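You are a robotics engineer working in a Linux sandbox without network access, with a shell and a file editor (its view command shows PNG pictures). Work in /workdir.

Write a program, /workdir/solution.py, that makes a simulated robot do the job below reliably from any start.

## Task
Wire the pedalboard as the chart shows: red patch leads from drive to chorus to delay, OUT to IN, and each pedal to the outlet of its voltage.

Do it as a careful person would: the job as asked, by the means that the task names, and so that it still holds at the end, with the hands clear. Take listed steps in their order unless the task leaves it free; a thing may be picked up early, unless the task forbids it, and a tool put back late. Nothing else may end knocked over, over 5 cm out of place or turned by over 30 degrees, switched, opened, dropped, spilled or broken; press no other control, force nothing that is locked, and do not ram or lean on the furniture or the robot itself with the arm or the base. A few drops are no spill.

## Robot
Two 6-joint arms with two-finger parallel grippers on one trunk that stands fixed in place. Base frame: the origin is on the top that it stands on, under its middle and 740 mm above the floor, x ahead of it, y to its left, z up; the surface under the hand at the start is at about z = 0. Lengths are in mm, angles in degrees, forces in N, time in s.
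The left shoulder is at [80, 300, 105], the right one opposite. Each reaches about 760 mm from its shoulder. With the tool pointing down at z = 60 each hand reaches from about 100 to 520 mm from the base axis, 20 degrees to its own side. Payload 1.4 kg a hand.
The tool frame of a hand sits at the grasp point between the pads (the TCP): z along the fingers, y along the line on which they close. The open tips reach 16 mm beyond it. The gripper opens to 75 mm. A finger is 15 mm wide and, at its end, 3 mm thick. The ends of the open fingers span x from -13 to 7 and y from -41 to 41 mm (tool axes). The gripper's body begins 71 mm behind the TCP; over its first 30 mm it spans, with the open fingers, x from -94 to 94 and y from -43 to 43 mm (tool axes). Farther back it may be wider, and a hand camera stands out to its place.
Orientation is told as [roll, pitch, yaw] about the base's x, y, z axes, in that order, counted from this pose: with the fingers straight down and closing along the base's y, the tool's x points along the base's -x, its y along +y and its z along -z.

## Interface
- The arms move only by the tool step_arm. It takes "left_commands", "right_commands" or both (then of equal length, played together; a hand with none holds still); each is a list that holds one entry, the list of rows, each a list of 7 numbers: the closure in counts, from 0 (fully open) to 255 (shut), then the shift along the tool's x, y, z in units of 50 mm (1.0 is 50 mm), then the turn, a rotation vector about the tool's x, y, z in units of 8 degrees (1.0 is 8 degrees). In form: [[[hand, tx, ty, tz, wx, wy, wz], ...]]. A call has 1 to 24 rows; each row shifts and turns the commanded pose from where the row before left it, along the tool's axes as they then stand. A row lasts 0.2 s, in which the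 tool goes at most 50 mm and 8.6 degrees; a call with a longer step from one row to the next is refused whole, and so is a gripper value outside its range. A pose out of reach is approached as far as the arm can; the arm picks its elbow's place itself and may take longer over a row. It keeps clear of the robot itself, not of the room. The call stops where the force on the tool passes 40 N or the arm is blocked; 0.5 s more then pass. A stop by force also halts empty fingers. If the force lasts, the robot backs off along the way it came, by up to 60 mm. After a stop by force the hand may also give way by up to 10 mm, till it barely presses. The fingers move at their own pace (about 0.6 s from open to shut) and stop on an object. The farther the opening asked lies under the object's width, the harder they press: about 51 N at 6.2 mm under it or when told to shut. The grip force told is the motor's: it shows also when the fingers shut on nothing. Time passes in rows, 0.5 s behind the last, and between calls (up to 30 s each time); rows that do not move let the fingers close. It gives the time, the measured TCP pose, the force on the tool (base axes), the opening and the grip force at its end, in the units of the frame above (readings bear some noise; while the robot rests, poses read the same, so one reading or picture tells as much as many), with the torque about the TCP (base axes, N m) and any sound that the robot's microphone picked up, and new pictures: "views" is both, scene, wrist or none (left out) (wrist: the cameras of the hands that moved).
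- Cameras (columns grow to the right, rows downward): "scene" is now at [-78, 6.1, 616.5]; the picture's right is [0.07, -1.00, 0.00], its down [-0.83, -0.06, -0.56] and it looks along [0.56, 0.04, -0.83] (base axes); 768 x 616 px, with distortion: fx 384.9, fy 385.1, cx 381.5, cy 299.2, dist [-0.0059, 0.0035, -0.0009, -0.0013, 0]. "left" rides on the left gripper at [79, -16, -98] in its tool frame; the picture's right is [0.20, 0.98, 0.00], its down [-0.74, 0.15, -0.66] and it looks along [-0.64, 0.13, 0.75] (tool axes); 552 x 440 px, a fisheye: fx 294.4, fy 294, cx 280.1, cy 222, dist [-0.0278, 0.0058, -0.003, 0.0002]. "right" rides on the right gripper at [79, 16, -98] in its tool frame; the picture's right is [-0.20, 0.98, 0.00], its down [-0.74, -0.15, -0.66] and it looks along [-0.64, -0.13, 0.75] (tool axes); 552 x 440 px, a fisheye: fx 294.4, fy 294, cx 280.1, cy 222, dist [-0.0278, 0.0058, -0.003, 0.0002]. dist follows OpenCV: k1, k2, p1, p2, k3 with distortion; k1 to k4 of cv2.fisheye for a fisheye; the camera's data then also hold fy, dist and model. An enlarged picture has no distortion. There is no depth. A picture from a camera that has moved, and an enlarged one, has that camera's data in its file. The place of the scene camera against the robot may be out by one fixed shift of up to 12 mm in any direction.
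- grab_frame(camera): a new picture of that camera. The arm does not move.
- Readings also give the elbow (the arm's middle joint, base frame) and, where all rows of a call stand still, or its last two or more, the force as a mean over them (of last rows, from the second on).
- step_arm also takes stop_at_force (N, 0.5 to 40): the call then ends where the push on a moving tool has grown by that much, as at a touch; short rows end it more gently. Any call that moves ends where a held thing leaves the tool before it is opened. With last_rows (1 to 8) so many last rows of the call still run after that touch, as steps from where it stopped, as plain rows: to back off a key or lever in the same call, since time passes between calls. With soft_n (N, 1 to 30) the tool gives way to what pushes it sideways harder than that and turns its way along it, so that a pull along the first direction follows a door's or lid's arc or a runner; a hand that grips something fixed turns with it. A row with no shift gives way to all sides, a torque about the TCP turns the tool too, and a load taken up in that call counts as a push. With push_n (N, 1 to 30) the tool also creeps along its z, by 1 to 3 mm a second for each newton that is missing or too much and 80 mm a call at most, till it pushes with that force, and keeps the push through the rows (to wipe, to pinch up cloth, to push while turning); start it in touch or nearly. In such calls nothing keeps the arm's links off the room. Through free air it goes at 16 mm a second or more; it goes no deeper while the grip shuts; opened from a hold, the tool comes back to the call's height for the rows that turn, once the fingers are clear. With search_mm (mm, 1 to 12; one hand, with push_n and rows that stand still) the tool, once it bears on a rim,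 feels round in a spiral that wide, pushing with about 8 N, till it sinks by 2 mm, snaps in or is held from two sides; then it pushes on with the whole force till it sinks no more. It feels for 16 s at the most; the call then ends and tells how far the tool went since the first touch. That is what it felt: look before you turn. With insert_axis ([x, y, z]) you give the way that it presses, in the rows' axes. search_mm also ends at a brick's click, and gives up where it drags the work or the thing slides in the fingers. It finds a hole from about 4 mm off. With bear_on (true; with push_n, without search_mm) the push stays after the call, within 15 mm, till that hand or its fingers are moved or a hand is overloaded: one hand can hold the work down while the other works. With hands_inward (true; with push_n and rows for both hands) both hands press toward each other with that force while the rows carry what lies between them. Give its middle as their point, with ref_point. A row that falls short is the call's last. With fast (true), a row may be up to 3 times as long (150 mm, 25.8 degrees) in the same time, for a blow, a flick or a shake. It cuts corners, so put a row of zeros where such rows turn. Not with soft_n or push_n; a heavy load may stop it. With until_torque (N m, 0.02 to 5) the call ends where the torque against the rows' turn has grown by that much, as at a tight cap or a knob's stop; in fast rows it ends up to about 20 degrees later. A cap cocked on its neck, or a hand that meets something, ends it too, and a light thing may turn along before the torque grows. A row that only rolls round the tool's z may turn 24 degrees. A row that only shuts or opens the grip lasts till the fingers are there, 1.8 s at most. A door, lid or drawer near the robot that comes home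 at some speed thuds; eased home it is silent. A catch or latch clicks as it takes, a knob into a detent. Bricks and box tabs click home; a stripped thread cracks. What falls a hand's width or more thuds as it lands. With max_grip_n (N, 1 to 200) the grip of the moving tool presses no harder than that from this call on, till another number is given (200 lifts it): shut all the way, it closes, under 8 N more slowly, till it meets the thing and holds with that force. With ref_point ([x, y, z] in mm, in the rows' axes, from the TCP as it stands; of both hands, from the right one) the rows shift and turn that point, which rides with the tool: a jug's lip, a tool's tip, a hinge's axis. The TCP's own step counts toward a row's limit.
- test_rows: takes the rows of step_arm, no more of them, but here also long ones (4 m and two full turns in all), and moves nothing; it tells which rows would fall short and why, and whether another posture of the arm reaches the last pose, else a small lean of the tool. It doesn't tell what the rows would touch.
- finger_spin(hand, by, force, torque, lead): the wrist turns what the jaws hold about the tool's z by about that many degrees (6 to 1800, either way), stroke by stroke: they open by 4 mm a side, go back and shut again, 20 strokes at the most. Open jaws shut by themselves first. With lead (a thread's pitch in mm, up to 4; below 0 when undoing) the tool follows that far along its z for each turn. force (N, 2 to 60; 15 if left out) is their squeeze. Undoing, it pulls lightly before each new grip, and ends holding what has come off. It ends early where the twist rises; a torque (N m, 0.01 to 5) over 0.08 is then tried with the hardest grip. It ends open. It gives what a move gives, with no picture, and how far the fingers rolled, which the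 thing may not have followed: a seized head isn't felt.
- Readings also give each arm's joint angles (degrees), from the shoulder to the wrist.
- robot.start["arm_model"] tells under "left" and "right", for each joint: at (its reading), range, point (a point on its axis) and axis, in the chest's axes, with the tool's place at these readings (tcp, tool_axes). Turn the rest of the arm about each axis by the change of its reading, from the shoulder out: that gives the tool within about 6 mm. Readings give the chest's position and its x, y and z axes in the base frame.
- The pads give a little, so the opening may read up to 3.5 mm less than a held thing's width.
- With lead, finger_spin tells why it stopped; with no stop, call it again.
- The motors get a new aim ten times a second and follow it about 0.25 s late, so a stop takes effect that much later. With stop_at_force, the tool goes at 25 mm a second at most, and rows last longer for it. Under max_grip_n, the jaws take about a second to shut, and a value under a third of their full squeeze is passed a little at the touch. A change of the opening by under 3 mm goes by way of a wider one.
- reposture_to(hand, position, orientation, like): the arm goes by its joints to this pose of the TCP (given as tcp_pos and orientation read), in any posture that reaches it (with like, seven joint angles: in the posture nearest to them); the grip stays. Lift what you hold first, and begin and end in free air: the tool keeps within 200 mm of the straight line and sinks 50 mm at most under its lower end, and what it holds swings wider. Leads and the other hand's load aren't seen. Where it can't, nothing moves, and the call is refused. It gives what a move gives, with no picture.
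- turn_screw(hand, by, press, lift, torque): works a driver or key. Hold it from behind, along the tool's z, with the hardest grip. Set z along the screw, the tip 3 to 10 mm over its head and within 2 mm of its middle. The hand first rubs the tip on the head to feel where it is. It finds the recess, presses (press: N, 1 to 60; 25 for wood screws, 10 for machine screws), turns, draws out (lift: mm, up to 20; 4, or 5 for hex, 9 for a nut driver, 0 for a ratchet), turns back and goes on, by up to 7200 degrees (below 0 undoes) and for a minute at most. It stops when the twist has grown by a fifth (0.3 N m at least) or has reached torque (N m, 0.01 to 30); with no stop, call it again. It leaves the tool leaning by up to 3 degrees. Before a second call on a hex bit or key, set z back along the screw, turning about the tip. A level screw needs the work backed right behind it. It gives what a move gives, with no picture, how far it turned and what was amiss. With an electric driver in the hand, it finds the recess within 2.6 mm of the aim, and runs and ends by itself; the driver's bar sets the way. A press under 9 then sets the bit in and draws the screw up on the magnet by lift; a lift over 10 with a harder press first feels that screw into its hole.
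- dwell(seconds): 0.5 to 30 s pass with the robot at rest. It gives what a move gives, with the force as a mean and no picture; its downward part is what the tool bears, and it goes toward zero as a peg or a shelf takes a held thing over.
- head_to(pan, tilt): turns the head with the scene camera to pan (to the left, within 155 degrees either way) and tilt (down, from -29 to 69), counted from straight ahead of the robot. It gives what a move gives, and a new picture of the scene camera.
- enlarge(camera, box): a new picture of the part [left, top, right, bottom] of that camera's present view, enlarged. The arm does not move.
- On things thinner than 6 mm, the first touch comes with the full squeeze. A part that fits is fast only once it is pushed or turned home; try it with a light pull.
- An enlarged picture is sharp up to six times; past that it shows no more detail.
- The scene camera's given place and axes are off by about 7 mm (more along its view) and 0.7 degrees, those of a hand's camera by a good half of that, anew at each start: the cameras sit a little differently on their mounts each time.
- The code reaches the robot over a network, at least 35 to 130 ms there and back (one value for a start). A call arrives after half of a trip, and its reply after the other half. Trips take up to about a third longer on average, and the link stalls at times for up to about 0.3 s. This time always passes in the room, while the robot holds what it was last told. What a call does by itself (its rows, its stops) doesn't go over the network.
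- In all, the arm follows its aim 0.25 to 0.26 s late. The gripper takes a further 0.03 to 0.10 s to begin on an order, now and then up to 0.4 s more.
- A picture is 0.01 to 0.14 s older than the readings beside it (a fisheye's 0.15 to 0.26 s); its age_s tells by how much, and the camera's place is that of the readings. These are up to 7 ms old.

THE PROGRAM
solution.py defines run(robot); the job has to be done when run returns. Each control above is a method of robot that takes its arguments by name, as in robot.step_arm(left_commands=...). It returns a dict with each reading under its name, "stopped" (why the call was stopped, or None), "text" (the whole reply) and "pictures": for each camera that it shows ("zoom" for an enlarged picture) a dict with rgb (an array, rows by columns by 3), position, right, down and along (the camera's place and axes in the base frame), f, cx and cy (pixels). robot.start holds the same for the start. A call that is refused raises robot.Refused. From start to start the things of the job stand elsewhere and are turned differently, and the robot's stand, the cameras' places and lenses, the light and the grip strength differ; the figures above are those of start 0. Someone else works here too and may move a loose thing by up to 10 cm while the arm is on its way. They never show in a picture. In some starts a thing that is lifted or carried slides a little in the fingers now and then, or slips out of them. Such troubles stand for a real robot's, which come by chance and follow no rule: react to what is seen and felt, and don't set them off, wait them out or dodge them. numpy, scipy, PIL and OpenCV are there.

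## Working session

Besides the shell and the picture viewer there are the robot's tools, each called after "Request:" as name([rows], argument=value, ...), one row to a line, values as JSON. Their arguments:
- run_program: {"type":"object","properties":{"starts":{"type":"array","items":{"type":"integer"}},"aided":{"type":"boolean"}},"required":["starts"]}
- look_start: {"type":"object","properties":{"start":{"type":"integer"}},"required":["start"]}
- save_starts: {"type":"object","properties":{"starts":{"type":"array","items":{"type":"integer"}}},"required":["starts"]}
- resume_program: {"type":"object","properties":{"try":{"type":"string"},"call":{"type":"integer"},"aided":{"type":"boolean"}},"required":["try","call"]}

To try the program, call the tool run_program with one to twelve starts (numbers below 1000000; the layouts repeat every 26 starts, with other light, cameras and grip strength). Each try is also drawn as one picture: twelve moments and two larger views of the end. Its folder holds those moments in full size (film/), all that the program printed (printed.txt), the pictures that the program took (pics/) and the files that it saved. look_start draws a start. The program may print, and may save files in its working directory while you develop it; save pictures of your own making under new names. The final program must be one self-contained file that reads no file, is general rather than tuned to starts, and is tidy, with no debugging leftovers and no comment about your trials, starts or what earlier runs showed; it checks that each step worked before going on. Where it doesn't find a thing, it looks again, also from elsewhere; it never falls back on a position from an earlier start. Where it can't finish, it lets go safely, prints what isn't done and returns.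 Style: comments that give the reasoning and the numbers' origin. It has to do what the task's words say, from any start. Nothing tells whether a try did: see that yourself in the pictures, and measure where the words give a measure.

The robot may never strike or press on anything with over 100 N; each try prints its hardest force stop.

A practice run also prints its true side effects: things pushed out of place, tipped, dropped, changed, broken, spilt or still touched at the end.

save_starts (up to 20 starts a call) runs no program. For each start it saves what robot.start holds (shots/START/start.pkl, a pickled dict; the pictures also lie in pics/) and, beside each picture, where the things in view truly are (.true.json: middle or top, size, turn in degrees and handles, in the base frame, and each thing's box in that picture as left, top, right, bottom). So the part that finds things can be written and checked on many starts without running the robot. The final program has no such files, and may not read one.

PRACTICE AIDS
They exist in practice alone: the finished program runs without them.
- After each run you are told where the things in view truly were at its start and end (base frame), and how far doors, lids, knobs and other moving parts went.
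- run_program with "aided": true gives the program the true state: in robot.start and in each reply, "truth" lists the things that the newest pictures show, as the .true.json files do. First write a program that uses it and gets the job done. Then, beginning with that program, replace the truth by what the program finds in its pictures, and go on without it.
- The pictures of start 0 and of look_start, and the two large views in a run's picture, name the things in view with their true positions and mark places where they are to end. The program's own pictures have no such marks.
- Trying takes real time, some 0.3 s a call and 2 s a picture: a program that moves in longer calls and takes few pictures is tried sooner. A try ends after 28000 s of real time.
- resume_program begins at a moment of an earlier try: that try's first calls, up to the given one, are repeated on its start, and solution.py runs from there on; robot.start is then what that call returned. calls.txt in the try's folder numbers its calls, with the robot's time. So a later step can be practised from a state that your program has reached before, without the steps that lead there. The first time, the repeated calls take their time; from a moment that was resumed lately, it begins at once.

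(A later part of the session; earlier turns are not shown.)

```bash
cd /workdir && cat src/90_job.py
```

```text
# ---------------------------------------------------------------------------------------------
# The job
# ---------------------------------------------------------------------------------------------
# The chart: patch leads from OUT to IN; the supply's outlets are 12 V, 18 V and 9 V from the left,
# and drive, chorus and delay take 9 V, 12 V and 18 V. The red leads come first, as the power
# leads will lie across them. Of these the longest run leads, so that no fixed cable takes up its
# slack. Each connection begins at its right socket, which leaves the other plug free on the left.
CHART = [(PATCH, ("delay", IN), ("chorus", OUT)), (PATCH, ("chorus", IN), ("drive", OUT)),
         (BARREL, ("supply", 2), ("drive", POWER)), (BARREL, ("supply", 0), ("chorus", POWER)),
         (BARREL, ("supply", 1), ("delay", POWER))]
PATCH_ZONE = (TABLE_Y > -40) & (TABLE_X < 0)      # where the red leads are handled, and end as loops


def in_the_way(end):
    return end.seen is not None and end.kind is BARREL and PATCH_ZONE[cells(end.seen.middle + 8 * Y[:2])]


def urgency(bench, end):
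    """How much speaks for giving this end's lead to the delay before all else. That run is the
    shortest, as suits a lead caught on the board, and it passes to the right of the red loops."""
    if end.kind is PATCH or not end.seen or end.seen.middle[0] > 0:
        return 0
    outside = distances(bench.overhead.board)[cells(end.cable)]
    caught = outside[-1] < 7 or outside.min() < -30           # its trace ends at the board, or runs well into it
    return 20 * caught + np.clip((end.seen.middle[1] + 48) / 12, 0, 15)


def best_of(moves):
    """The cheapest move that keeps the arm clear of the robot itself."""
    return next((move for move in sorted(moves, key=lambda move: move.cost) if move.arm.clears(move.tools)), None)


def off_the_supply(bench, loose):
    """A move that draws a lead off the supply, if it lies over it with its plugs behind the board.
    It is pinched on the blank strip between the supply's name and its voltages. None if there is no need."""
    y, half, _, top, _ = BOXES["supply"]
    ends = [end for end in loose if end.seen and end.seen.middle[0] > BOARD[1][0] and end.tried.count("tow") < 2]
    strip = grid([26, y, top + BARREL.cable_radius], Y, X, half - 4, 3, 0.5)
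    shade = np.nan_to_num(bench.views[1].sample(strip)).max(-1).min(0)
    on_cable = strip[len(strip) // 2, shade < 0.5 * np.median(shade)]
    if not ends or not len(on_cable):
        return None
    end, pinch = max(ends, key=lambda end: end.seen.middle[1]), on_cable[len(on_cable) // 2]
    tools = [fingers_at([*pinch[:2], top], 0, 5), fingers_at([-40, BOARD[0][1] - 130, 0], 0, 5)]
    return Move(0, "tow", end, bench.right, tools, opening=25, spot=Lying(BARREL, tools[1].p + 170 * unit(X + Y / 2), 25))


def make_room(bench, loose):
    """A move that gets a power plug out of where a red loop is going to cover it. None if there is no need."""
    for end in sorted(filter(in_the_way, loose), key=lambda end: end.seen.middle[1]):
        if len(end.tried + end.mate.tried) < 4:
            ground = Ground(bench, end, None, PATCH_ZONE)
            moves = list(itertools.islice(ground.tows(in_the_way(end.mate)), 8))
            if not any(move.cost < 14 for move in moves):
                moves += ground.all_carries()
            move = best_of(moves)
            if move:
                return move
    return None


def wraps(end, socket, loose):
    """What it costs that other loose leads cross this one's cable. One that lies on top would be
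    dragged along, and one that the plug passes over on its way to the socket might get wound in."""
    way, cost = np.linspace(end.seen.middle, SOCKETS[socket][:2] - 40 * X[:2], 40), 0
    for other in loose:
        if other not in (end, end.mate) and other.seen and apart(other.cable, end.cable).min() < 5:
            on_top = max(other.handled, other.mate.handled) - max(end.handled, end.mate.handled)
            cost += 3.5 * (on_top > 0) + 1.5 * (on_top >= 0 and apart(other.cable, way).min() < 15)
    return cost


def curls(end):
    """How many curls the lead will have with this end in the right one of its sockets. Without
    any, it bends through half a turn clockwise from there to its other plug."""
    mate = end.mate.seen
    if mate is None or np.linalg.norm(end.cable[-1] - mate.middle) > 40:
        return mate is not None and (mate.middle - end.seen.middle) @ way_of(end.seen.yaw + 90) < 0
    steps = np.diff(end.cable, axis=0) @ [1, 1j]
    bend = np.angle(steps[1:] / steps[:-1], deg=True).sum()
    straighten = [(yaw + 180) % 360 - 180 for yaw in (end.seen.yaw, mate.yaw)]
    return abs(round((bend + straighten[0] - straighten[1] + 180) / 360))


def against(bench, end, socket, other_socket):
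    """What speaks against beginning a connection with this end."""
    plug, mate = end.seen, end.mate.seen or end.seen
    if end.kind is PATCH:                         # the right plug of the lead that lies farther right
        left = (mate.middle - plug.middle) @ way_of(plug.yaw + 90) < 0
        return 8 * left + (plug.middle + mate.middle) @ [0.02, 0.05] + 4 * (end.mate.seen is None)
    loose = [other for other in bench.ends if not other.socket]
    return (np.linalg.norm(mate.middle - SOCKETS[other_socket][:2]) / 150 + wraps(end, socket, loose) + 6 * curls(end)
            + np.linalg.norm(plug.middle - SOCKETS[socket][:2]) / 300 + 4 * (end.mate.seen is None))


def begin(bench, ends, sockets):
    """The best move towards beginning a connection with one of these ends."""
    moves = []
    for doubt, end in sorted(((against(bench, end, *sockets), end) for end in ends), key=lambda choice: choice[0]):
        if not any(move.cost < doubt for move in moves):
            for move in Ground(bench, end, sockets[0]).moves():
                move.cost += doubt
                moves.append(move)
    return best_of(moves)


def next_move(bench):
    """The best move towards the chart's first open connection; None if there is none to be seen."""
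    filled, loose = bench.filled, [end for end in bench.ends if not end.socket]
    links = [link for link in CHART if not all(socket in filled for socket in link[1:])]
    for kind, *sockets in links:
        for begun, socket in (sockets, sockets[::-1]):
            if begun in filled:
                end = filled[begun].mate
                return best_of(Ground(bench, end, socket).moves()) if end.seen else None
    move = off_the_supply(bench, loose)
    if move:
        return move
    end = max(loose, key=lambda end: urgency(bench, end))
    if urgency(bench, end) > 0 and not filled:
        move = begin(bench, [end] + [end.mate] * bool(end.mate.seen), CHART[-1][1:])
        if move:
            return move
    kind, *sockets = links[0]
    return ((kind is PATCH and make_room(bench, loose))
            or begin(bench, [end for end in loose if end.kind is kind and end.seen], sockets))


def search(bench):
    """A plug that is needed isn't in sight. Look down with the hand cameras where it was and where
    its cable leads; failing that, tow the cable to draw the plug out of its hiding place."""
    lost = [end for end in bench.ends if not end.socket and not end.seen]
    places = [end.mate.cable[-1] for end in lost if end.mate.seen] + [end.places[-1].middle for end in lost if end.places]
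    if any(not end.mate.seen for end in lost):
        places += [np.array(place) for place in itertools.product((-200.0, -80.0), (150, 0, -150, -300))] + [np.array([90.0, -340])]
    print("SEARCH", places)
    bench.look([place for k, place in enumerate(places) if not k or apart(place[None], np.array(places[:k])) > 50])
    move = next_move(bench)
    for end in sorted(lost, key=lambda end: not end.mate.socket):
        if not move and not end.seen and end.mate.seen and len(end.mate.cable) > 10:
            # Act as if the plug lay where the trace from the other end becomes unsure.
            sure = (Ground(bench, end).doubts(end.mate.cable) < 20).sum()
            line = end.cable = end.mate.cable[:max(sure, 36)][::-1]
            yaw = heading(line[0] - line[2])
            end.seen = Lying(end.kind, line[0] + (end.kind.body / 2 + 10) * way_of(yaw), yaw)
            move = best_of(itertools.islice(Ground(bench, end).tows(length=len(line) * LINK), 8))
    return move


def perform(bench, move):
    end, arm, plug = move.end, move.arm, move.end.seen
    end.tried.append(move.what)
    print("STEP", move.what, bench.ends.index(end), end.seen.middle, round(end.seen.yaw), arm.side, "cost", round(move.cost, 1),
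          move.socket if move.what == "plug" else (move.spot.middle.round().tolist(), round(move.spot.yaw)),
          (move.tools[0](CORNER)[:2].round().tolist(), move.tools[-1](CORNER)[:2].round().tolist()) if move.what == "tow" else
          ("pitch", round(np.degrees(np.arcsin(move.held.R[2, 0]))), "rev" * bool(move.held.R[0, 0] > 0)))
    # A plug from beside the board goes round the corner rather than drag its cable over the boxes.
    via, height = [plug_pose([-50, plug.middle[1], CARRY], plug.yaw)] if plug.middle[0] > -20 else [], CARRY
    if move.what == "plug" and end.kind is PATCH and not end.mate.socket:
        # The stiff red lead moves as a U. Drawn in low from the left, its other plug lags on that side.
        height = SOCKET_Z + 10
        ways = (plug_pose([x, SOCKETS[move.socket][1] + aside, 30], 0)
                for aside in (100, 70, 40) for x in (min(plug.middle[0] + 30, -90), -90, -65, -45))
        via = [way for way in ways if arm.slack(way @ move.held.inv()) > 12][:1]
    bench.misses.append(move.tools[0](CORNER)[:2])
    arm.opening = move.opening or Ground(bench, end).opening(move)
    print("   opening", arm.opening)
    if move.what == "tow":
        tow(bench, arm, end, move.tools[0], move.tools[-1])
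        end.places.append(move.spot)
        bench.misses.pop()
        return
    held = pick(bench, arm, end, move.held, 25 if height < CARRY else CARRY - end.kind.radius)
    try:
        if move.what == "carry":
            lay(arm, end, move.held, move.spot, via)
        else:
            if socket_strain(arm, end.kind, move.socket, held) == NEVER:
                raise Setback(f"the {end.kind.name} plug sits too askew in the {arm.side} hand")
            plugging = Plugging(bench, arm, end, move.socket, held)
            plugging.approach(via, height)
            plugging.insert()
    except Setback:
        if arm.holding and arm.gap > 3 and not end.socket:        # lay it where it is easy to take again
            end.seen = plug
            spot = next((carry.spot for carry in Ground(bench, end, move.socket).carries(0, arm, move.held)), plug)
            back = (arm.pose @ move.held).shifted(-20 * X)
            lay(arm, end, move.held, spot, [back, raised(back, CARRY)])
        raise
    bench.misses.pop()


def hands_off(bench):
    """After a setback: lower what a hand still holds, let go and rise."""
    for arm in bench.arms:
        if not arm.parked:
            tip = arm.pose(CORNER)
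            try:
                if arm.holding and tip[2] > 20 and tip[0] < -45:
                    arm.move(arm.pose.shifted((5 - tip[2]) * Z), speed=20, free=False)
                let_go(arm)
            except Setback as setback:
                print("SETBACK2", setback)


def reseat(bench, end, depth):
    """Take a plugged end again, and push it home."""
    held = grip_on(end.kind, end.kind.grips[0], 20)
    arm = min(bench.arms, key=lambda arm: socket_strain(arm, end.kind, end.socket, held))
    print("STEP reseat", end.socket, depth)
    end.tried.append("reseat")
    plugging = Plugging(bench, arm, end, end.socket, held)
    plugging.take_again(end.kind.home if depth is None else depth)
    plugging.press()
    let_go(arm)


def unseated(bench):
    """The plugged ends that don't show to be home, with their depths. The picture is good to 1.5 mm,
    so one that was heard or felt to go home gets twice that."""
    doubtful = {}
    for end, depth in bench.depths().items():
        if depth is not None and depth > end.kind.home - (3.0 if end.home else 1.5):
            end.home = True
        elif not (end.home and end.tried[-1:] == ["reseat"]):
            end.home, doubtful[end] = False, depth
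    return doubtful


def advance(bench):
    """Take the job one step on from a fresh look. Returns False when no step is left to take."""
    bench.look()
    note("look", bench=bench)
    for arm in bench.arms:
        if len(arm.sights) < 2:
            bench.calibrate(arm)
            return True
    filled = bench.filled.values()
    if len(filled) == len(bench.ends) or not all(end.home for end in filled):
        for end, depth in unseated(bench).items():
            if end.tried.count("reseat") < 3:
                reseat(bench, end, depth)
                return True
    move = len(filled) < len(bench.ends) and (next_move(bench) or search(bench))
    if move:
        perform(bench, move)
    return bool(move)


def run(robot):
    bench = Bench(robot)
    for _ in range(STEPS):
        try:
            if not advance(bench):
                break
        except (Setback, robot.Refused) as setback:
            print("SETBACK", setback)
            hands_off(bench)
    try:
        for arm in bench.arms:
            arm.park()
    except Setback as setback:
        print("Not parked:", setback)
    filled = bench.filled
    print("DONE" if len(filled) == 10 and all(end.home for end in bench.ends) else "STUCK")
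    for kind, *sockets in CHART:
        if not all(socket in filled and filled[socket].home for socket in sockets):
            print(f"Not done: the {kind.name} lead between the {sockets[0][0]} and the {sockets[1][0]}.")
```

```bash
cd /workdir && cat src/80_plan.py
```

```text
# ---------------------------------------------------------------------------------------------
# Weighing moves. Costs are in rough units of risk: 0 is a clean move, 4 is as bad as a move more.
# ---------------------------------------------------------------------------------------------
NEVER = 1000.0
TABLE_X, TABLE_Y = TABLE[..., 0], TABLE[..., 1]


def leeway(arm, tool):
    """Degrees left to the arm's nearest joint limit, at a pose and on rising from it."""
    return np.minimum(arm.slack(tool), arm.slack(tool.shifted(LIFT * Z)))


def toll(slack):
    """What a pose costs an arm: nothing well within its joints' ranges, NEVER at their ends."""
    return np.where(slack < 4, NEVER, 2 * ramp(slack, 15, 0))


def strain(arm, tool):
    return toll(leeway(arm, tool))


def socket_strain(arm, kind, socket, held):
    way = [[x, 0, z] for x in (kind.home + 4, -16) for z in (0, CARRY - SOCKET_Z)]
    return toll(arm.slack(Pose(p=SOCKETS[socket] + way) @ held.inv()).min())


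def distances(taken):
    """From each cell to the nearest taken one; below zero within them."""
    inside, outside = (cv2.distanceTransform(m.astype(np.uint8), cv2.DIST_L2, 3) for m in (taken, ~taken))
    return outside - inside


class Move:
    """Something an arm could do with an end: "plug" it in, "carry" it to a spot, "tow" it, or "hoist"
    it, lay its mate at a spot and plug it in. tools: where the hand takes hold, and where it lets go."""

    def __init__(self, cost, what, end, arm, tools, **details):
        self.what, self.end, self.arm, self.tools = what, end, arm, tools
        self.held = self.socket = self.spot = self.path = self.opening = None
        self.cost = float(cost) + 2.0 * end.tried.count(what)      # don't go on with what doesn't help
        self.__dict__.update(details)


class Ground:
    """The table as it matters to one loose end: what else lies there, and what can be done with it.

    socket: where it is to go next, if anywhere. reserved: a map of where it must not lie."""

    def __init__(self, bench, end, socket=None, reserved=False):
        self.bench, self.end, self.kind, self.socket = bench, end, end.kind, socket
        self.grip = grip_on(end.kind, end.kind.grips[0], 20)
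        self.takers = [arm for arm in bench.arms if socket and any(
            socket_strain(arm, end.kind, socket, grip_on(end.kind, end.kind.grips[0], pitch)) < NEVER
            for pitch in (20, 30))] or bench.arms
        maps = bench.overhead.maps
        self.things = (np.maximum(maps["solid"], maps["red"]) > 0.5).astype(np.uint8)
        for other in bench.ends:
            if other.socket:                      # the map shows raised cables out of their place
                paint(self.things, SOCKETS[other.socket] - [0 * X, 1.5 * other.kind.length * X], 5, 1)
            elif other.seen:
                paint(self.things, other.seen.at(np.array([4, other.kind.back - 4])), 2 * other.kind.radius, 1)
        self.all = distances(self.things > 0)
        self.others = self.without((end, 130))
        # Besides, a plug is hard to take within 45 mm of the board or where it can't be seen.
        self.barred = (maps["hidden"] > 0) | reserved | ((TABLE_X > -30) & (np.abs(TABLE_Y) < 268))
        self.barred |= (TABLE_X < bench.left.base.p[0] + 90) | (TABLE_Y < -520)

    def without(self, *parts):
        """The map of things without some plugs, each with a length of its cable, and their shadows."""
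        things = self.things.copy()
        for end, length in parts:
            if end.seen:
                paint(things, end.seen.at(np.array([2, end.kind.length - 4])), 2 * end.kind.radius + 6, 0)
                paint(things, end.cable[:int(length / LINK)], 2 * end.kind.cable_radius + 5, 0)
        return cv2.morphologyEx(things, cv2.MORPH_OPEN, disc(3)) > 0

    def awkward(self, free, plugs):
        """How hard a stack of lying plugs would be to take for the socket, given a map of free distances."""
        room = free[cells(plugs.at(np.linspace(0, self.kind.length, 5)[:, None]))].min(0)
        tool = plugs.pose @ self.grip.inv()
        slack = np.max([leeway(arm, tool) for arm in self.takers], 0)
        return np.maximum(0, 28 - room) / 4 + (9 if self.socket else 4) * ramp(slack, 30, 0) ** 2

    def crowding(self, s, reverse):
        """What it costs that other things lie where the fingers come down."""
        plug, r = self.end.seen, self.kind.radius
        along, aside = np.meshgrid(s + (1 if reverse else -1) * np.arange(-3, 15.0), np.arange(r + 4, r + 11))
        return 16 * max(self.others[cells(plug.at(along) + side * aside[..., None] * way_of(plug.yaw + 90))].mean()
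                        for side in (-1, 1))

    def covering(self):
        """What it costs that a cable runs onto the plug, as an unbroken straight line shows. If it
        lies on top, it gets shut in between the fingers and carried off, and pulls its own plugs out."""
        plug, maps = self.end.seen, self.bench.overhead.maps
        starts = plug.at(np.arange(0, self.kind.back + 3, 2.0)) + np.array([-3, 0, 3])[:, None, None] * way_of(plug.yaw + 90)
        rays = cells(starts.reshape(-1, 1, 1, 2) + way_of(np.arange(0, 360, 6.0))[:, None] * np.arange(36)[:, None])
        unbroken = np.cumprod(np.maximum(maps["solid"][rays], maps["red"][rays]) > 0.5, -1)
        foreign = self.others & (distances(self.bench.overhead.board) > 12)       # the board and its shadow are dark too
        return 9 * ramp((unbroken * foreign[rays]).sum(-1).max(), 9, 17)

    def opening(self, move):
        """The fingers come down as wide apart as the neighbours allow, up to 11 mm a side."""
        towing, tool = move.what == "tow", move.tools[0]
        radius, things = (self.kind.cable_radius, self.things) if towing else (self.kind.radius, self.others)
        for opening in (2 * radius + 22, 2 * radius + 16):
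            aside = np.arange(radius + 7, opening / 2 + 7)
            under = tool(list(itertools.product((-6, 0, 6, 10), np.r_[-aside, aside], CORNER[2:])))
            if not things[cells(under)].any() and self.bench.room(tool, opening) > 5:
                return opening
        return opening_for(radius)

    def missed(self, point):
        """What it costs to take hold where that has failed before."""
        return 4 * sum(np.linalg.norm(point - miss) < 15 for miss in self.bench.misses)

    def grips(self):
        """The ways to take the plug: cost, arm, its pose in tool axes, and whether it can go into
        a socket when held so."""
        kind, plug = self.kind, self.end.seen
        doubt = self.covering() + 20 * max(0, 0.75 - plug.score)
        for reverse, pitch in itertools.product((False, True), (20, 30, 8)):
            options = []
            for s in kind.grips:
                s -= 14 * reverse                 # the pads reach about that far ahead of their corners
                held = grip_on(kind, s, pitch, reverse)
                room = self.bench.room(plug.pose @ held.inv(), opening_for(kind.radius))
                options.append((self.crowding(s, reverse) + self.missed(plug.at(s)) + 0.2 * len(options)
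                                + max(0, 5 - room) / 2 + NEVER * (room < 0.5), held))
            cost, held = min(options, key=lambda option: option[0])
            for arm in self.bench.arms:
                total = cost + doubt + abs(pitch - 20) / 12 + strain(arm, plug.pose @ held.inv())
                if total < NEVER:
                    yield total, arm, held, pitch >= 20 and not reverse

    def reach_of_cable(self, points, length):
        """The cost of drawing a point of the lead to these places, with that much cable to its mate."""
        mate = self.end.mate
        if not mate.socket:
            return 0.0
        span = np.linalg.norm(points - SOCKETS[mate.socket][:2] - (self.kind.home - self.kind.length) * X[:2], axis=-1)
        return 50 * np.maximum(0, (span + 20) / max(length, 1) - 0.8)

    def over_loops(self, points):
        """The cost of drawing a power lead to these places across the red loops, which would prop it up."""
        if self.kind is PATCH or not self.bench.ends[0].socket:
            return 0.0
        mate = self.end.mate
        anchor = SOCKETS[mate.socket][:2] - 60 * X[:2] if mate.socket else (mate.seen or self.end.seen).middle
        red = cv2.dilate(self.bench.overhead.maps["red"], disc(21)) > 0.5
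        return 12.0 * red[cells(np.linspace(points, anchor, 40))].any(0)

    def carries(self, cost, arm, held):
        """The best spots to lay the plug with this grip."""
        kind, plug = self.kind, self.end.seen
        spots = np.array(list(itertools.product(range(-70, -300, -15), range(-440, 300, 15), range(-100, 101, 20))), float)
        middles, yaws = spots[:, :2], spots[:, 2]
        laid, swing = Lying(kind, middles, yaws), (plug.yaw - yaws + 180) % 360 - 180
        sprung = Lying(kind, middles, yaws + np.clip(0.4 * swing, -40, 40))       # let go, the cable turns it back
        free = distances(self.others | self.barred)
        total = (np.maximum(self.awkward(free, laid), self.awkward(free, sprung))
                 + np.linalg.norm(middles - plug.middle, axis=1) / 150 + np.abs(swing) / 70
                 + self.reach_of_cable(laid.at(kind.length), kind.cable) + strain(arm, laid.pose @ held.inv())
                 + self.over_loops(laid.at(kind.length)))
        for k in np.argsort(total)[:30]:
            spot = Lying(kind, middles[k], yaws[k])
            tools = [plug.pose @ held.inv(), spot.pose @ held.inv()]
            if total[k] < NEVER and self.bench.room(tools[1], opening_for(kind.radius)) > 8:
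                yield Move(cost + 3 + total[k], "carry", self.end, arm, tools, held=held, spot=spot)

    def doubts(self, line):
        """For each point of a traced cable: at how many points before it another cable runs so
        close that the trace could have changed over to it."""
        aside = unit(np.gradient(line, axis=0)) @ [[0, 1], [-1, 0]]
        offsets = np.array([-3.5, -2, 2, 3.5]) + 2 * self.kind.cable_radius * np.array([-1, -1, 1, 1])
        return np.cumsum((self.all[cells(line + offsets[:, None, None] * aside)] < 0).any(0))

    def tows(self, with_mate=False, length=None):
        """The best ways to tow the plug by its cable. Like a trailer, the piece from the pinch to
        the plug swings into line with the pull: tan(a / 2) shrinks by e for each of its lengths.
        length: how much cable there is to the other plug, if not all of it."""
        end, kind, line = self.end, self.kind, self.end.cable
        if len(line) < 8:
            return
        doubts = 0.25 * self.doubts(line) + 6 * self.bench.overhead.claimed[cells(line)]
        free = distances(self.without((end, kind.cable), *[(end.mate, 0)] * int(with_mate)) | self.barred)
        ways, lengths = (a.ravel() for a in np.meshgrid(np.arange(0, 360, 15.0), np.arange(30, 240, 25.0)))
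        pulls, options = lengths[:, None] * way_of(ways), []

        def trail(plug, pinch, arc):
            rod = pinch - plug.middle
            askew = (heading(rod) - ways + 180) % 360 - 180
            swing = np.degrees(2 * np.arctan(np.tan(np.radians(askew / 2)) * np.exp(-lengths / np.linalg.norm(rod)))) - askew
            taut = (np.abs(askew) < 80) & (np.linalg.norm(rod) > 0.7 * (arc + kind.body / 2 + 10))
            middles = np.where(taut[:, None], pinch + pulls - np.linalg.norm(rod) * way_of(heading(rod) + swing), plug.middle)
            return taut, Lying(kind, middles, plug.yaw + swing * taut), swing

        for i in range(4, len(line) - 3, 2):
            pinch, yaw, rest = line[i], heading(line[i - 2] - line[i + 2]), (length or kind.cable) - i * LINK
            if self.all[cells(pinch)] > 1 or self.bench.overhead.maps["hidden"][cells(pinch)]:
                continue
            fingers = pinch + np.array([-10, 10])[:, None] * way_of(yaw + 90)
            taut, plugs, swing = trail(end.seen, pinch, i * LINK)
            cost = (self.awkward(free, plugs) + lengths / 150 + np.abs(swing) / 40 + i * LINK / 300 + NEVER * ~taut
                    + self.reach_of_cable(pinch + pulls, rest) + self.missed(pinch) + self.over_loops(pinch + pulls) + doubts[i]
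                    + 1.5 * max(0, 7 - self.all[cells(fingers)].min())            # a neighbour could be caught
                    + (max(0, 120 - rest) / 8 if end.mate.socket else 0))         # there it hangs in the air
            if with_mate:
                mates = trail(end.mate.seen, pinch, rest)[1]
                cost += self.awkward(free, mates) + np.maximum(0, 30 - np.linalg.norm(mates.middle - plugs.middle, axis=1)) / 2
            for arm, way in itertools.product(self.bench.arms, (yaw, yaw + 180)):
                first = strain(arm, fingers_at([*pinch, 0], way, 5))
                if first < NEVER:
                    total = cost + first + strain(arm, fingers_at(np.c_[pinch + pulls, 0 * ways], way + swing, 5))
                    options += [(total[k], arm, pinch, way, pulls[k], swing[k], plugs.middle[k], plugs.yaw[k])
                                for k in np.argsort(total)[:10] if total[k] < NEVER]
        for cost, arm, pinch, yaw, pull, swing, *spot in sorted(options, key=lambda option: option[0])[:250]:
            tools = [fingers_at([*(pinch + t * pull), 0], yaw + t * swing, 5) for t in np.linspace(0, 1, 5)]
            if all(self.bench.room(tool, opening_for(kind.cable_radius)) > 4 for tool in tools):
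                yield Move(3.5 + cost, "tow", end, arm, tools, spot=Lying(kind, *spot))

    def pay_out(self, arm, socket):
        """The best way to lay this end, with its lead hanging from a hand that is bound for a socket:
        cost, spot and the hand's path. That runs straight back from the plug, and then round by a
        detour that takes up the cable's length."""
        kind, bench = self.kind, self.bench
        spots = np.array(list(itertools.product(range(-250, 200, 15), range(-490, -40, 15), range(-60, 101, 20))), float)
        laid = Lying(kind, spots[:, :2], spots[:, 2])
        free, ground = distances(self.without((self.end, kind.cable), (self.end.mate, kind.cable)) | self.barred), distances(self.barred)
        cost = (np.mean([self.awkward(free, Lying(kind, laid.middle, laid.yaw + off)) for off in (-20, 20)], 0)
                + np.maximum(0, 50 - free[cells(laid.middle)]) / 10 + np.maximum(0, 10 - free[cells(laid.at(-DRAG))]) / 6
                + NEVER * (ground[cells(laid.at(-DRAG))] < -12) + toll(arm.slack(aloft(arm, laid.at(-DRAG), TOP))))
        best = np.argsort(cost)[:80]
        detours = np.array(list(itertools.product(range(-260, 200, 30), range(-520, -40, 30))), float)
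        k, detours = np.repeat(best, len(detours)), np.tile(detours, (len(best), 1))
        goal = SOCKETS[socket][:2] + 0 * detours
        corners = np.stack([laid.at(-DRAG)[k], laid.at(100)[k], detours, goal - [120, 0], goal - [65, 0]], 1)
        legs = np.diff(corners, axis=1) @ [1, 1j]
        along = np.cumsum(np.abs(legs), 1) - np.abs(legs)
        length = np.abs(legs).sum(1)
        shares = ramp((length[:, None] * np.linspace(0, 1, 20))[..., None] - along[:, None], 0, np.abs(legs)[:, None] + 1e-6)
        paths = corners[:, :1] + shares @ np.diff(corners, axis=1)
        plugs = np.array([end.seen.middle for end in bench.ends
                          if end.seen and not end.socket and end not in (self.end, self.end.mate)] + [TABLE[0, 0, :2]])
        cost = (cost[k] + np.abs(length - HANG) / 50
                + (np.maximum(0, np.abs(np.angle(legs[:, 1:] / (legs[:, :-1] + 1e-6), deg=True)) - 90) / 30).sum(1)
                + np.maximum(0, 25 - ground[cells(paths[:, 3:-1])].min(1)) / 6
                + np.maximum(0, 70 - np.linalg.norm(paths[:, 7:] - laid.middle[k, None], axis=-1).min(1)) / 8
                + (np.maximum(0, 35 - np.linalg.norm(paths[:, :, None] - plugs, axis=-1).min(1)) / 12).sum(1))
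        order = np.argsort(cost)[:3000]
        slack = arm.slack(aloft(arm, paths[order].reshape(-1, 2), heights_along(paths[order]).ravel()))
        cost = cost[order] + toll(slack.reshape(len(order), -1).min(1) - 4)
        chosen = order[cost.argmin()]
        return cost.min(), Lying(kind, laid.middle[k[chosen]], laid.yaw[k[chosen]]), paths[chosen]

    def all_carries(self):
        best = {}
        for cost, arm, held, _ in sorted(self.grips(), key=lambda grip: grip[0]):
            best.setdefault((arm, held.R[0, 0] > 0), (cost, arm, held))
        return [move for grip in best.values() for move in itertools.islice(self.carries(*grip), 3)]

    def moves(self, mates=None):
        """All that is worth weighing for this end. mates: the ground for its mate, if the lead is to be hoisted."""
        moves = []
        # A plug that may belong to another lead is better laid out in the open first, where its cable shows.
        doubt = 2 * max(0, 4 - self.end.sureness) * bool(self.end.mate.socket)
        for cost, arm, held, forward in self.grips() if self.socket else []:
            cost += doubt + socket_strain(arm, self.kind, self.socket, held) if forward else NEVER
            if cost < NEVER:
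                moves.append(Move(cost, "plug", self.end, arm, [self.end.seen.pose @ held.inv()], held=held, socket=self.socket))
        moves = [move for move in moves if move.arm.clears(move.tools)]
        others = [] if any(move.cost < 3.5 for move in moves) else self.all_carries() + list(itertools.islice(self.tows(), 8))
        if mates:                                 # whatever comes first, the mate has to be laid in the end
            ways = {arm: mates.pay_out(arm, self.socket) for arm in self.takers}
            least = min(way[0] for way in ways.values())
            for k, move in enumerate(moves if least < NEVER else []):
                cost, spot, path = ways[move.arm]
                moves[k] = Move(move.cost + cost - least, "hoist", self.end, move.arm, move.tools,
                                held=move.held, socket=self.socket, spot=spot, path=path)
            if not others and not any(move.cost < 3.5 for move in moves):
                others = self.all_carries()
        return [move for move in moves + others if move.cost < NEVER]
```

```bash
cd /workdir && cat src/70_hand.py
```

```text
# ---------------------------------------------------------------------------------------------
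# What a hand does with a plug or a cable
# ---------------------------------------------------------------------------------------------
HOVER = 24.0                                      # fingertips over the table for a close look: 10 above a plug
CARRY = 70.0                                      # a carried plug's height: the fingers clear plugged ones by 17
LIFT = 50.0                                       # the least by which an arm must be able to rise from a grip
HANG = BARREL.cable + 2 * BARREL.length - BARREL.grips[0]      # a power lead, from the fingertips to its other tip
TOP = HANG + 100                                  # held this high, it hangs clear of the knobs
DRAG = 40.0                                       # its tip is drawn this far over the table, to stop its swing and aim it
FLEX = 0.3                                        # mm that the readings run ahead for each newton of push
FINGER = 22.5                                     # a finger leaning 20 degrees meets a box this far ahead of CORNER


def fingers_at(point, yaw, pitch):
    """The tool's pose with its fingertips' corners at this point."""
    return tool_pose(point, yaw, pitch) @ Pose(p=-CORNER)


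def grip_on(kind, s, pitch, reverse=False):
    """A lying plug's pose in tool axes, with the fingertips on the table s mm behind its tip."""
    return fingers_at(np.zeros(3), 180 * reverse, pitch).inv() @ plug_pose([s, 0, kind.radius], 0)


def opening_for(radius):
    return 2 * radius + 10                        # 5 mm a side: twice the error after a close look


def raised(pose, z):
    return Pose(pose.R, pose.p * [1, 1, 0] + z * Z)


def above(arm, tool, z):
    """The pose raised to this height, or as far as the arm reaches there."""
    return next((raised(tool, h) for h in np.arange(z, tool.p[2], -10) if arm.slack(raised(tool, h)) > 1), tool)


def go(arm, *goals, **options):
    """A move through free air."""
    stopped = arm.move(*goals, **options)
    miss = goals[-1].minus(arm.pose)
    if stopped and (stopped != "out of reach" or np.linalg.norm(miss[:3]) > 8):
        raise Setback(f"the {arm.side} arm was stopped ({stopped})")
    if np.linalg.norm(miss[:3]) > 20 or np.linalg.norm(miss[3:]) > 8:
        arm.move(arm.pose, free=False)            # give way, or it would spring off once it lets go
        raise Setback(f"the {arm.side} arm was held back")


def come_over(arm, tool):
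    """Bring the empty hand to just above a pose, from well above the knobs."""
    go(arm, above(arm, tool, 125), tool.shifted(HOVER * Z), speed=45, rest=2)


def come_down(arm, tool, *heights):
    """Lower the fingers by short steps to these heights over a pose on the table. Aimed 1 mm into
    the table, the soft joints rest them on it with a few newtons."""
    for height in heights:
        if arm.creep(tool.shifted(height * Z)):
            raise Setback(f"the {arm.side} arm was stopped on its way down")
        print("   down", height, arm.pose.minus(tool.shifted(height * Z)), arm.force)


def check_hold(arm, radius):
    """The pads give, so the opening reads up to 3 mm under the width of what they hold."""
    if not -3.2 < arm.gap - 2 * radius < 0.5:
        raise Setback(f"the {arm.side} hand holds {arm.gap:.1f} mm instead of {2 * radius:.1f}")


def enclose(arm, tool, kind):
    """Bring the fingers down round a lying plug. Returns whether they got there, rather than onto it.
    They close to just over its width while they are still above any cable on the table, and so
    sweep none in. If they press already, there is a cable on the plug."""
    come_down(arm, tool, HOVER - 5, HOVER - 8, 6.5)
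    arm.holding = True
    arm.grip(2 * kind.radius + 1)
    print("   round", arm.gap, arm.squeeze)
    if arm.squeeze > 7:
        raise Setback(f"there is more than the {kind.name} plug between the fingers")
    come_down(arm, tool, -1)
    return arm.pose.p[2] - tool.p[2] < 5.5


def grasp(arm, kind):
    arm.holding = True
    arm.grip(0)
    check_hold(arm, kind.radius)


def pinch(arm, kind):
    """Take a cable lightly, with the fingers asked to go 2 mm under its width: the full squeeze
    would press it into the pads."""
    arm.holding = True
    arm.grip(2 * kind.cable_radius - 2)
    print("   pinch", arm.gap, arm.squeeze)
    if arm.squeeze < 3.5 or arm.gap > 2 * kind.cable_radius + 0.8:
        raise Setback(f"the {arm.side} hand doesn't feel one {kind.name} cable")


def close_look(arm, kind, guess, sigma, wider=None):
    """The plug's pose in an enlarged picture of the hand camera. Clear outlines score over 0.5.
    wider: the spread for a second search, as a plug that rests on cables can lie askew."""
    view = arm.zoom(guess([0 * X, -kind.length * X]))
    plug, strength = fit_plug(view, kind, guess, sigma, arm.pose, arm.gap)
    if wider and strength < 0.45:
        other, better = fit_plug(view, kind, guess, wider, arm.pose, arm.gap)
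        print("   wider", round(strength, 2), round(better, 2))
        if better > max(0.4, strength + 0.08):
            plug, strength = other, better
    print("   fit", round(strength, 2), guess.R.T @ (plug(-kind.back * X) - guess(-kind.back * X)), guess.R.T @ plug.minus(guess)[3:])
    note("fit", view=view.pose, kind=kind.name, guess=guess, plug=plug, tool=arm.pose, gap=arm.gap, sigma=sigma)
    if strength < 0.3:
        raise Setback(f"the {kind.name} plug isn't where it should be")
    return plug


def find_cable(arm, kind, tool):
    """How far to the side of the fingertips' place a cable lies. Red and black are both dark in
    green; the best line of a cable's width counts, the nearer the better."""
    centre, step, r = tool(CORNER) + kind.cable_radius * Z, 0.4, kind.cable_radius
    view = arm.zoom(centre + np.outer([-20, 20], tool.R[:, 1]))
    offsets, best = np.arange(-40, 41) * step, (0.35, None)
    for angle in range(-24, 25, 8):
        aside = about(Z, angle) @ tool.R[:, 1]
        green = np.nan_to_num(view.sample(grid(centre, aside, np.cross(Z, aside), 16, 7, step))[..., 1])
        dark = ramp(green / (np.percentile(green, 80) + 1), 0.75, 0.45).mean(0)
        band = np.convolve(dark, np.abs(offsets) < r, "same") * step / (2 * r)
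        flanks = np.interp(offsets + np.array([[-2 * r - 1], [2 * r + 1]]), offsets, band)
        score = band - 0.3 * flanks.sum(0) - (offsets / 22) ** 2 - (angle / 80) ** 2
        if score.max() > best[0]:
            best = score.max(), offsets[score.argmax()] * aside
    print("   cable at", best)
    if best[1] is None:
        raise Setback(f"the {kind.name} cable isn't where it should be")
    return best[1]


def let_go(arm):
    """Open just enough and rise straight up."""
    arm.grip(min(arm.gap + 9, OPEN) if arm.holding else arm.opening)
    arm.holding = False
    tool = arm.pose
    arm.move(above(arm, tool, tool.p[2] + 20), above(arm, tool, max(tool.p[2] + 25, 120)), speed=30, rest=0)


def tilted(kind, plug, rise):
    """A plug's pose, turned about its middle to point this many degrees upwards."""
    ahead = (kind.pin + kind.body / 2) * X
    R = about(Z, heading(plug.R[:, 0])) @ about(Y, -rise)
    return Pose(R, plug(-ahead) + R @ ahead)


def pick(bench, arm, end, held, height):
    """Take a lying plug and lift it to a height. Its cable may hold its tail up, and the hand then
    leans with it as far as it can. Returns its pose in tool axes, as near to `held` as that allows."""
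    kind, plug, opening = end.kind, end.seen.pose, arm.opening
    come_over(arm, plug @ held.inv())
    for again in (True, False):
        plug = close_look(arm, kind, plug, [5, 5, 2.5, 2, 6], [8, 8, 6, 10, 16])
        rise = np.degrees(np.arcsin(plug.R[2, 0]))
        rise *= abs(rise) > 7                     # less is the fit's own error
        plug = tilted(kind, plug, rise)
        tools = [tilted(kind, plug, share * rise) @ held.inv() for share in (1, 0.7, 0.4, 0)]
        tool = next((t for t in tools if arm.slack(t) > 2 and bench.room(t, arm.opening) > 1), tools[-1])
        end.stirred = end.mate.stirred = True
        if rise:
            print("   tilted", rise, tool.minus(tools[0]))
            go(arm, tool.shifted((HOVER + 5) * Z), speed=15)
        if enclose(arm, tool, kind) or not again:
            break
        arm.grip(opening)
        go(arm, arm.pose.shifted(15 * Z), tool.shifted(HOVER * Z), speed=15, rest=2)
    grasp(arm, kind)
    # Near the board it may lie under the deck or a plugged plug, so draw it out low first.
    x, y, _ = plug([0 * X, -kind.length * X]).T
    out = tool.shifted([-max(0, x.max() + 48) * (np.abs(y).min() < BOARD[1][1] and x.min() < 0), 0, 5])
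    go(arm, tool.shifted(3 * Z), out, above(arm, out, tool.p[2] + height), speed=22, rest=0)
    print("   gap", arm.gap)
    check_hold(arm, kind.radius)
    return tool.inv() @ plug


def lay(arm, end, held, spot, via=()):
    """Put the held plug down at a spot, without a drop."""
    tool = spot.pose @ held.inv()
    go(arm, *[plug @ held.inv() for plug in via], tool.shifted(LIFT * Z), speed=30, rest=0)
    check_hold(arm, end.kind.radius)
    arm.move(tool.shifted(10 * Z), tool, speed=15, free=False)
    end.places, end.laid = [spot], True
    let_go(arm)


def tow(arm, end, tool, goal):
    """Pinch a lead's cable and draw it low over the table, so that the plug follows from under
    whatever lies on it. 15 mm clears other cables and plugs."""
    come_over(arm, tool)
    tool = tool.shifted(find_cable(arm, end.kind, tool))
    end.stirred = end.mate.stirred = True
    come_down(arm, tool, HOVER - 5, HOVER - 8, -1.5)
    pinch(arm, end.kind)
    go(arm, tool.shifted(15 * Z), goal.shifted((15 + tool(CORNER)[2]) * Z), goal.shifted(3 * Z), speed=16, free=False)
    print("   towed", arm.gap, arm.pose.minus(goal), arm.force)
    let_go(arm)


def aloft(arm, points, z):
    """The tool's poses with the fingertips this high over points. It heads away from the shoulder,
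    and the higher it is the more it pitches up, as the arm's reach demands."""
    points = np.asarray(points, float)
    z = np.broadcast_to(z, points.shape[:-1])
    yaw = heading((points - arm.base(arm.chain.points[0])[:2]).T)
    return fingers_at(points @ [X, Y] + z[..., None] * Z, yaw, np.interp(z, (160, 290, TOP), (20, 45, 125)))


def glide(arm, point, z):
    """A move that starts and ends gently. It lasts for three swings of the hanging lead, and so adds next to none."""
    start, t = arm.pose_at(arm.aim)(CORNER), np.linspace(0, 1, 23)[1:]
    way = start + np.outer(t - np.sin(2 * np.pi * t) / (2 * np.pi), [*point, z] - start)
    go(arm, *[aloft(arm, p[:2], p[2]) for p in way], speed=49, free=False)


def hoist(arm, end, point):
    """Raise the held plug over a point till its whole lead hangs free of all the others. A free
    lead bends the soft wrist by under 2 degrees; each newton of pull adds about one."""
    for z in np.linspace(130, HANG - 15, 12):
        tool = aloft(arm, point, z)
        go(arm, tool, speed=25, free=False)
        print("   up", round(z), tool.minus(arm.pose), arm.gap)
        if np.linalg.norm(tool.minus(arm.pose)[3:]) > 4:
            end.caught = end.mate.caught = True
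            raise Setback(f"the {end.kind.name} lead is caught")
    glide(arm, point, TOP)
    check_hold(arm, end.kind.radius)


def heights_along(path):
    """How high the hand is at the evenly spaced points of a path (or paths) along which it lets a lead down."""
    length = np.linalg.norm(np.diff(path, axis=-2), axis=-1).sum(-1)[..., None]
    done = ramp(length * np.linspace(0, 1, path.shape[-2]), DRAG, length)
    return HANG - 15 - done * (HANG - 15 - CARRY)


def pay_out(arm, end, path):
    """Let the hanging lead down along a path. Its other plug comes to lie at the start, pointing away from it."""
    heights = heights_along(path)
    glide(arm, path[0], TOP)
    glide(arm, path[0], heights[0])
    go(arm, *[aloft(arm, point, z) for point, z in zip(path[1:-1], heights[1:-1])], speed=22, rest=0)
    check_hold(arm, end.kind.radius)


def sink(arm):
    """Bring a hoisted plug straight down to where plugs are carried."""
    *point, height = arm.pose(CORNER)
    if height > 130:
        arm.move(*[aloft(arm, point, z) for z in np.linspace(height, 100, 8)], speed=25, free=False)


class Plugging:
    """A plug in the hand on its way into a socket, steered by the hand camera."""

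    def __init__(self, bench, arm, end, socket, held):
        self.bench, self.arm, self.end, self.socket, self.held = bench, arm, end, socket, held
        self.kind, self.mouth = end.kind, Pose(p=SOCKETS[socket] + MOUTH)
        self.error = np.zeros(6)                  # the plug's true pose against the arm's model of it
        self.misjudged = np.zeros(3)              # where the camera shows the plug, against where it is

    def tool_at(self, depth, aside=np.zeros(3)):
        return self.mouth.shifted(depth * X + aside).nudged(-self.error) @ self.held.inv()

    def felt(self):
        """The tip's place against the socket's mouth, by the readings."""
        return (self.arm.pose @ self.held).p + self.error[:3] - self.mouth.p

    def seen(self, learn=False):
        """The same by the camera, which also brings the error up to date."""
        arm, tool = self.arm, self.bench.sight(self.arm)
        if tool is None:
            raise Setback("the hand camera doesn't find the board where it was")
        if learn and np.linalg.norm(tool.p - arm.pose.p) < 8:
            arm.learn(tool @ arm.mount)
        self.error = (tool @ self.held).shifted(-self.misjudged).minus(arm.pose @ self.held)
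        print("   tip", (tool @ self.held).minus(self.mouth), arm.force, arm.gap)
        return self.felt()

    def pushing(self, depth, force, speed, aside=np.zeros(3)):
        return self.arm.rows_through(self.tool_at(depth + FLEX * force, aside), speed=speed, push=(force * X, self.held.p))

    def look_at_grip(self):
        """See how the plug really sits in the fingers."""
        arm = self.arm
        check_hold(arm, self.kind.radius)
        self.held = arm.pose.inv() @ close_look(arm, self.kind, arm.pose @ self.held, [3.5, 0.8, 2, 4, 1.5])
        if -self.held.inv()(CORNER)[0] < 0.6 * self.kind.home + FINGER:       # from there it can be pushed on
            raise Setback("the grip is too near the tip for the plug to go in")

    def approach(self, via, height):
        """Come down before the socket, once the board is seen to be still in its place."""
        arm, rise = self.arm, (height - SOCKET_Z) * Z
        depth = next((d for d in (-28, -22) if arm.room(self.tool_at(d, rise)) > 10), -16)
        go(arm, *[plug @ self.held.inv() for plug in via], self.tool_at(depth, rise), speed=30, rest=2)
        check_hold(arm, self.kind.radius)
        self.seen()
        go(arm, self.tool_at(-16), rest=2)

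    def set_in(self):
        """Set the tip into the mouth; its chamfer finds the hole from 2 mm off. The push comes
        only then, as in free air the wrist would carry the tip upwards."""
        arm = self.arm
        self.look_at_grip()
        self.seen(learn=True)
        go(arm, self.tool_at(-13), self.tool_at(-9), speed=6, rest=2)
        self.seen()
        for step in range(5):
            depth = self.felt()[0]
            if depth > -3:                        # no room left to line up in
                go(arm, self.tool_at(-12), self.tool_at(-9), speed=6)
            arm.creep(self.tool_at(max(self.felt()[0] + 1.5, -6)), 6)
            print("   before", self.felt())
            if np.linalg.norm(self.felt()[1:]) < 0.7 + 0.15 * step:
                break
        arm.creep(self.tool_at(3), 4)
        print("   touched", self.felt())
        arm.play(self.pushing(3.5, 2, 3) + arm.still(2))
        print("   entered", self.felt())

    def press(self):
        """Push till the plug snaps home. The aim sweeps ahead at a steady force, which keeps the
        wrist from bending and jamming the pin. Over 16 N the board would slide. Between the pushes
        the arm relaxes, which lets a tip on the rim slide in. Returns the depth that it gets to."""
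        arm, kind, depth = self.arm, self.kind, self.felt()[0]
        self.end.socket, self.end.seen, self.end.home = self.socket, None, False
        for k, force in enumerate(kind.forces):
            stopped = arm.play(self.pushing(depth - 1, force, 4) + self.pushing(kind.home + 1, force, 2.2) + arm.still(1))
            heard = arm.heard
            print("   pushed", force, self.felt(), arm.force, arm.heard, stopped)
            arm.play(self.pushing(min(self.felt()[0] - FLEX * force, kind.home), 0, 4) + arm.still(1))
            depth = kind.home if "snap" in heard + arm.heard else self.seen()[0]
            self.end.home = depth > kind.home - 0.7
            if self.end.home or depth < (0.5, 3.5, 3.5)[k]:
                break
        return depth

    def insert(self):
        """Bring the plug from before its socket into it, and let go."""
        for _ in range(3):
            self.set_in()
            depth = self.press()
            if depth >= 3.5:
                return let_go(self.arm)
            # The tip stands on the face, so whatever depth the camera showed was its own error,
            # which lies along its line of sight.
            self.end.socket = None
            ray = self.mouth.p - (self.arm.pose @ self.arm.mount).p
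            self.misjudged = self.misjudged + np.clip(depth, -2.5, 2.5) * ray / ray[0]
            print("   on the rim", depth, self.misjudged)
            go(self.arm, self.tool_at(-16), speed=8, rest=2, free=False)
        raise Setback(f"the {self.kind.name} plug doesn't enter its socket")

    def take_again(self, depth):
        """Take hold of a plug that sits part of the way in its socket."""
        arm = self.arm
        arm.opening = opening_for(self.kind.radius)
        come_over(arm, self.tool_at(depth))
        self.seen()
        try:
            plug = close_look(arm, self.kind, self.tool_at(depth) @ self.held, [4, 1, 1, 2, 2])
        except Setback:
            self.end.unplug()
            raise
        tool = plug @ self.held.inv()
        go(arm, tool.shifted(HOVER * Z), tool, speed=12)
        grasp(arm, self.kind)

    def pull_out(self):
        """Draw the plug out of its socket, with the wrist set against a light pull."""
        arm, home = self.arm, self.kind.home
        self.take_again(home)
        self.end.unplug()
        arm.play(self.pushing(home, -3, 4) + self.pushing(-12, -3, 2.5) + arm.still(1))
        print("   pulled", self.felt(), arm.force, arm.heard)
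        go(arm, self.tool_at(-28), self.tool_at(-28, (CARRY - SOCKET_Z) * Z), speed=15, free=False)
        check_hold(arm, self.kind.radius)
```

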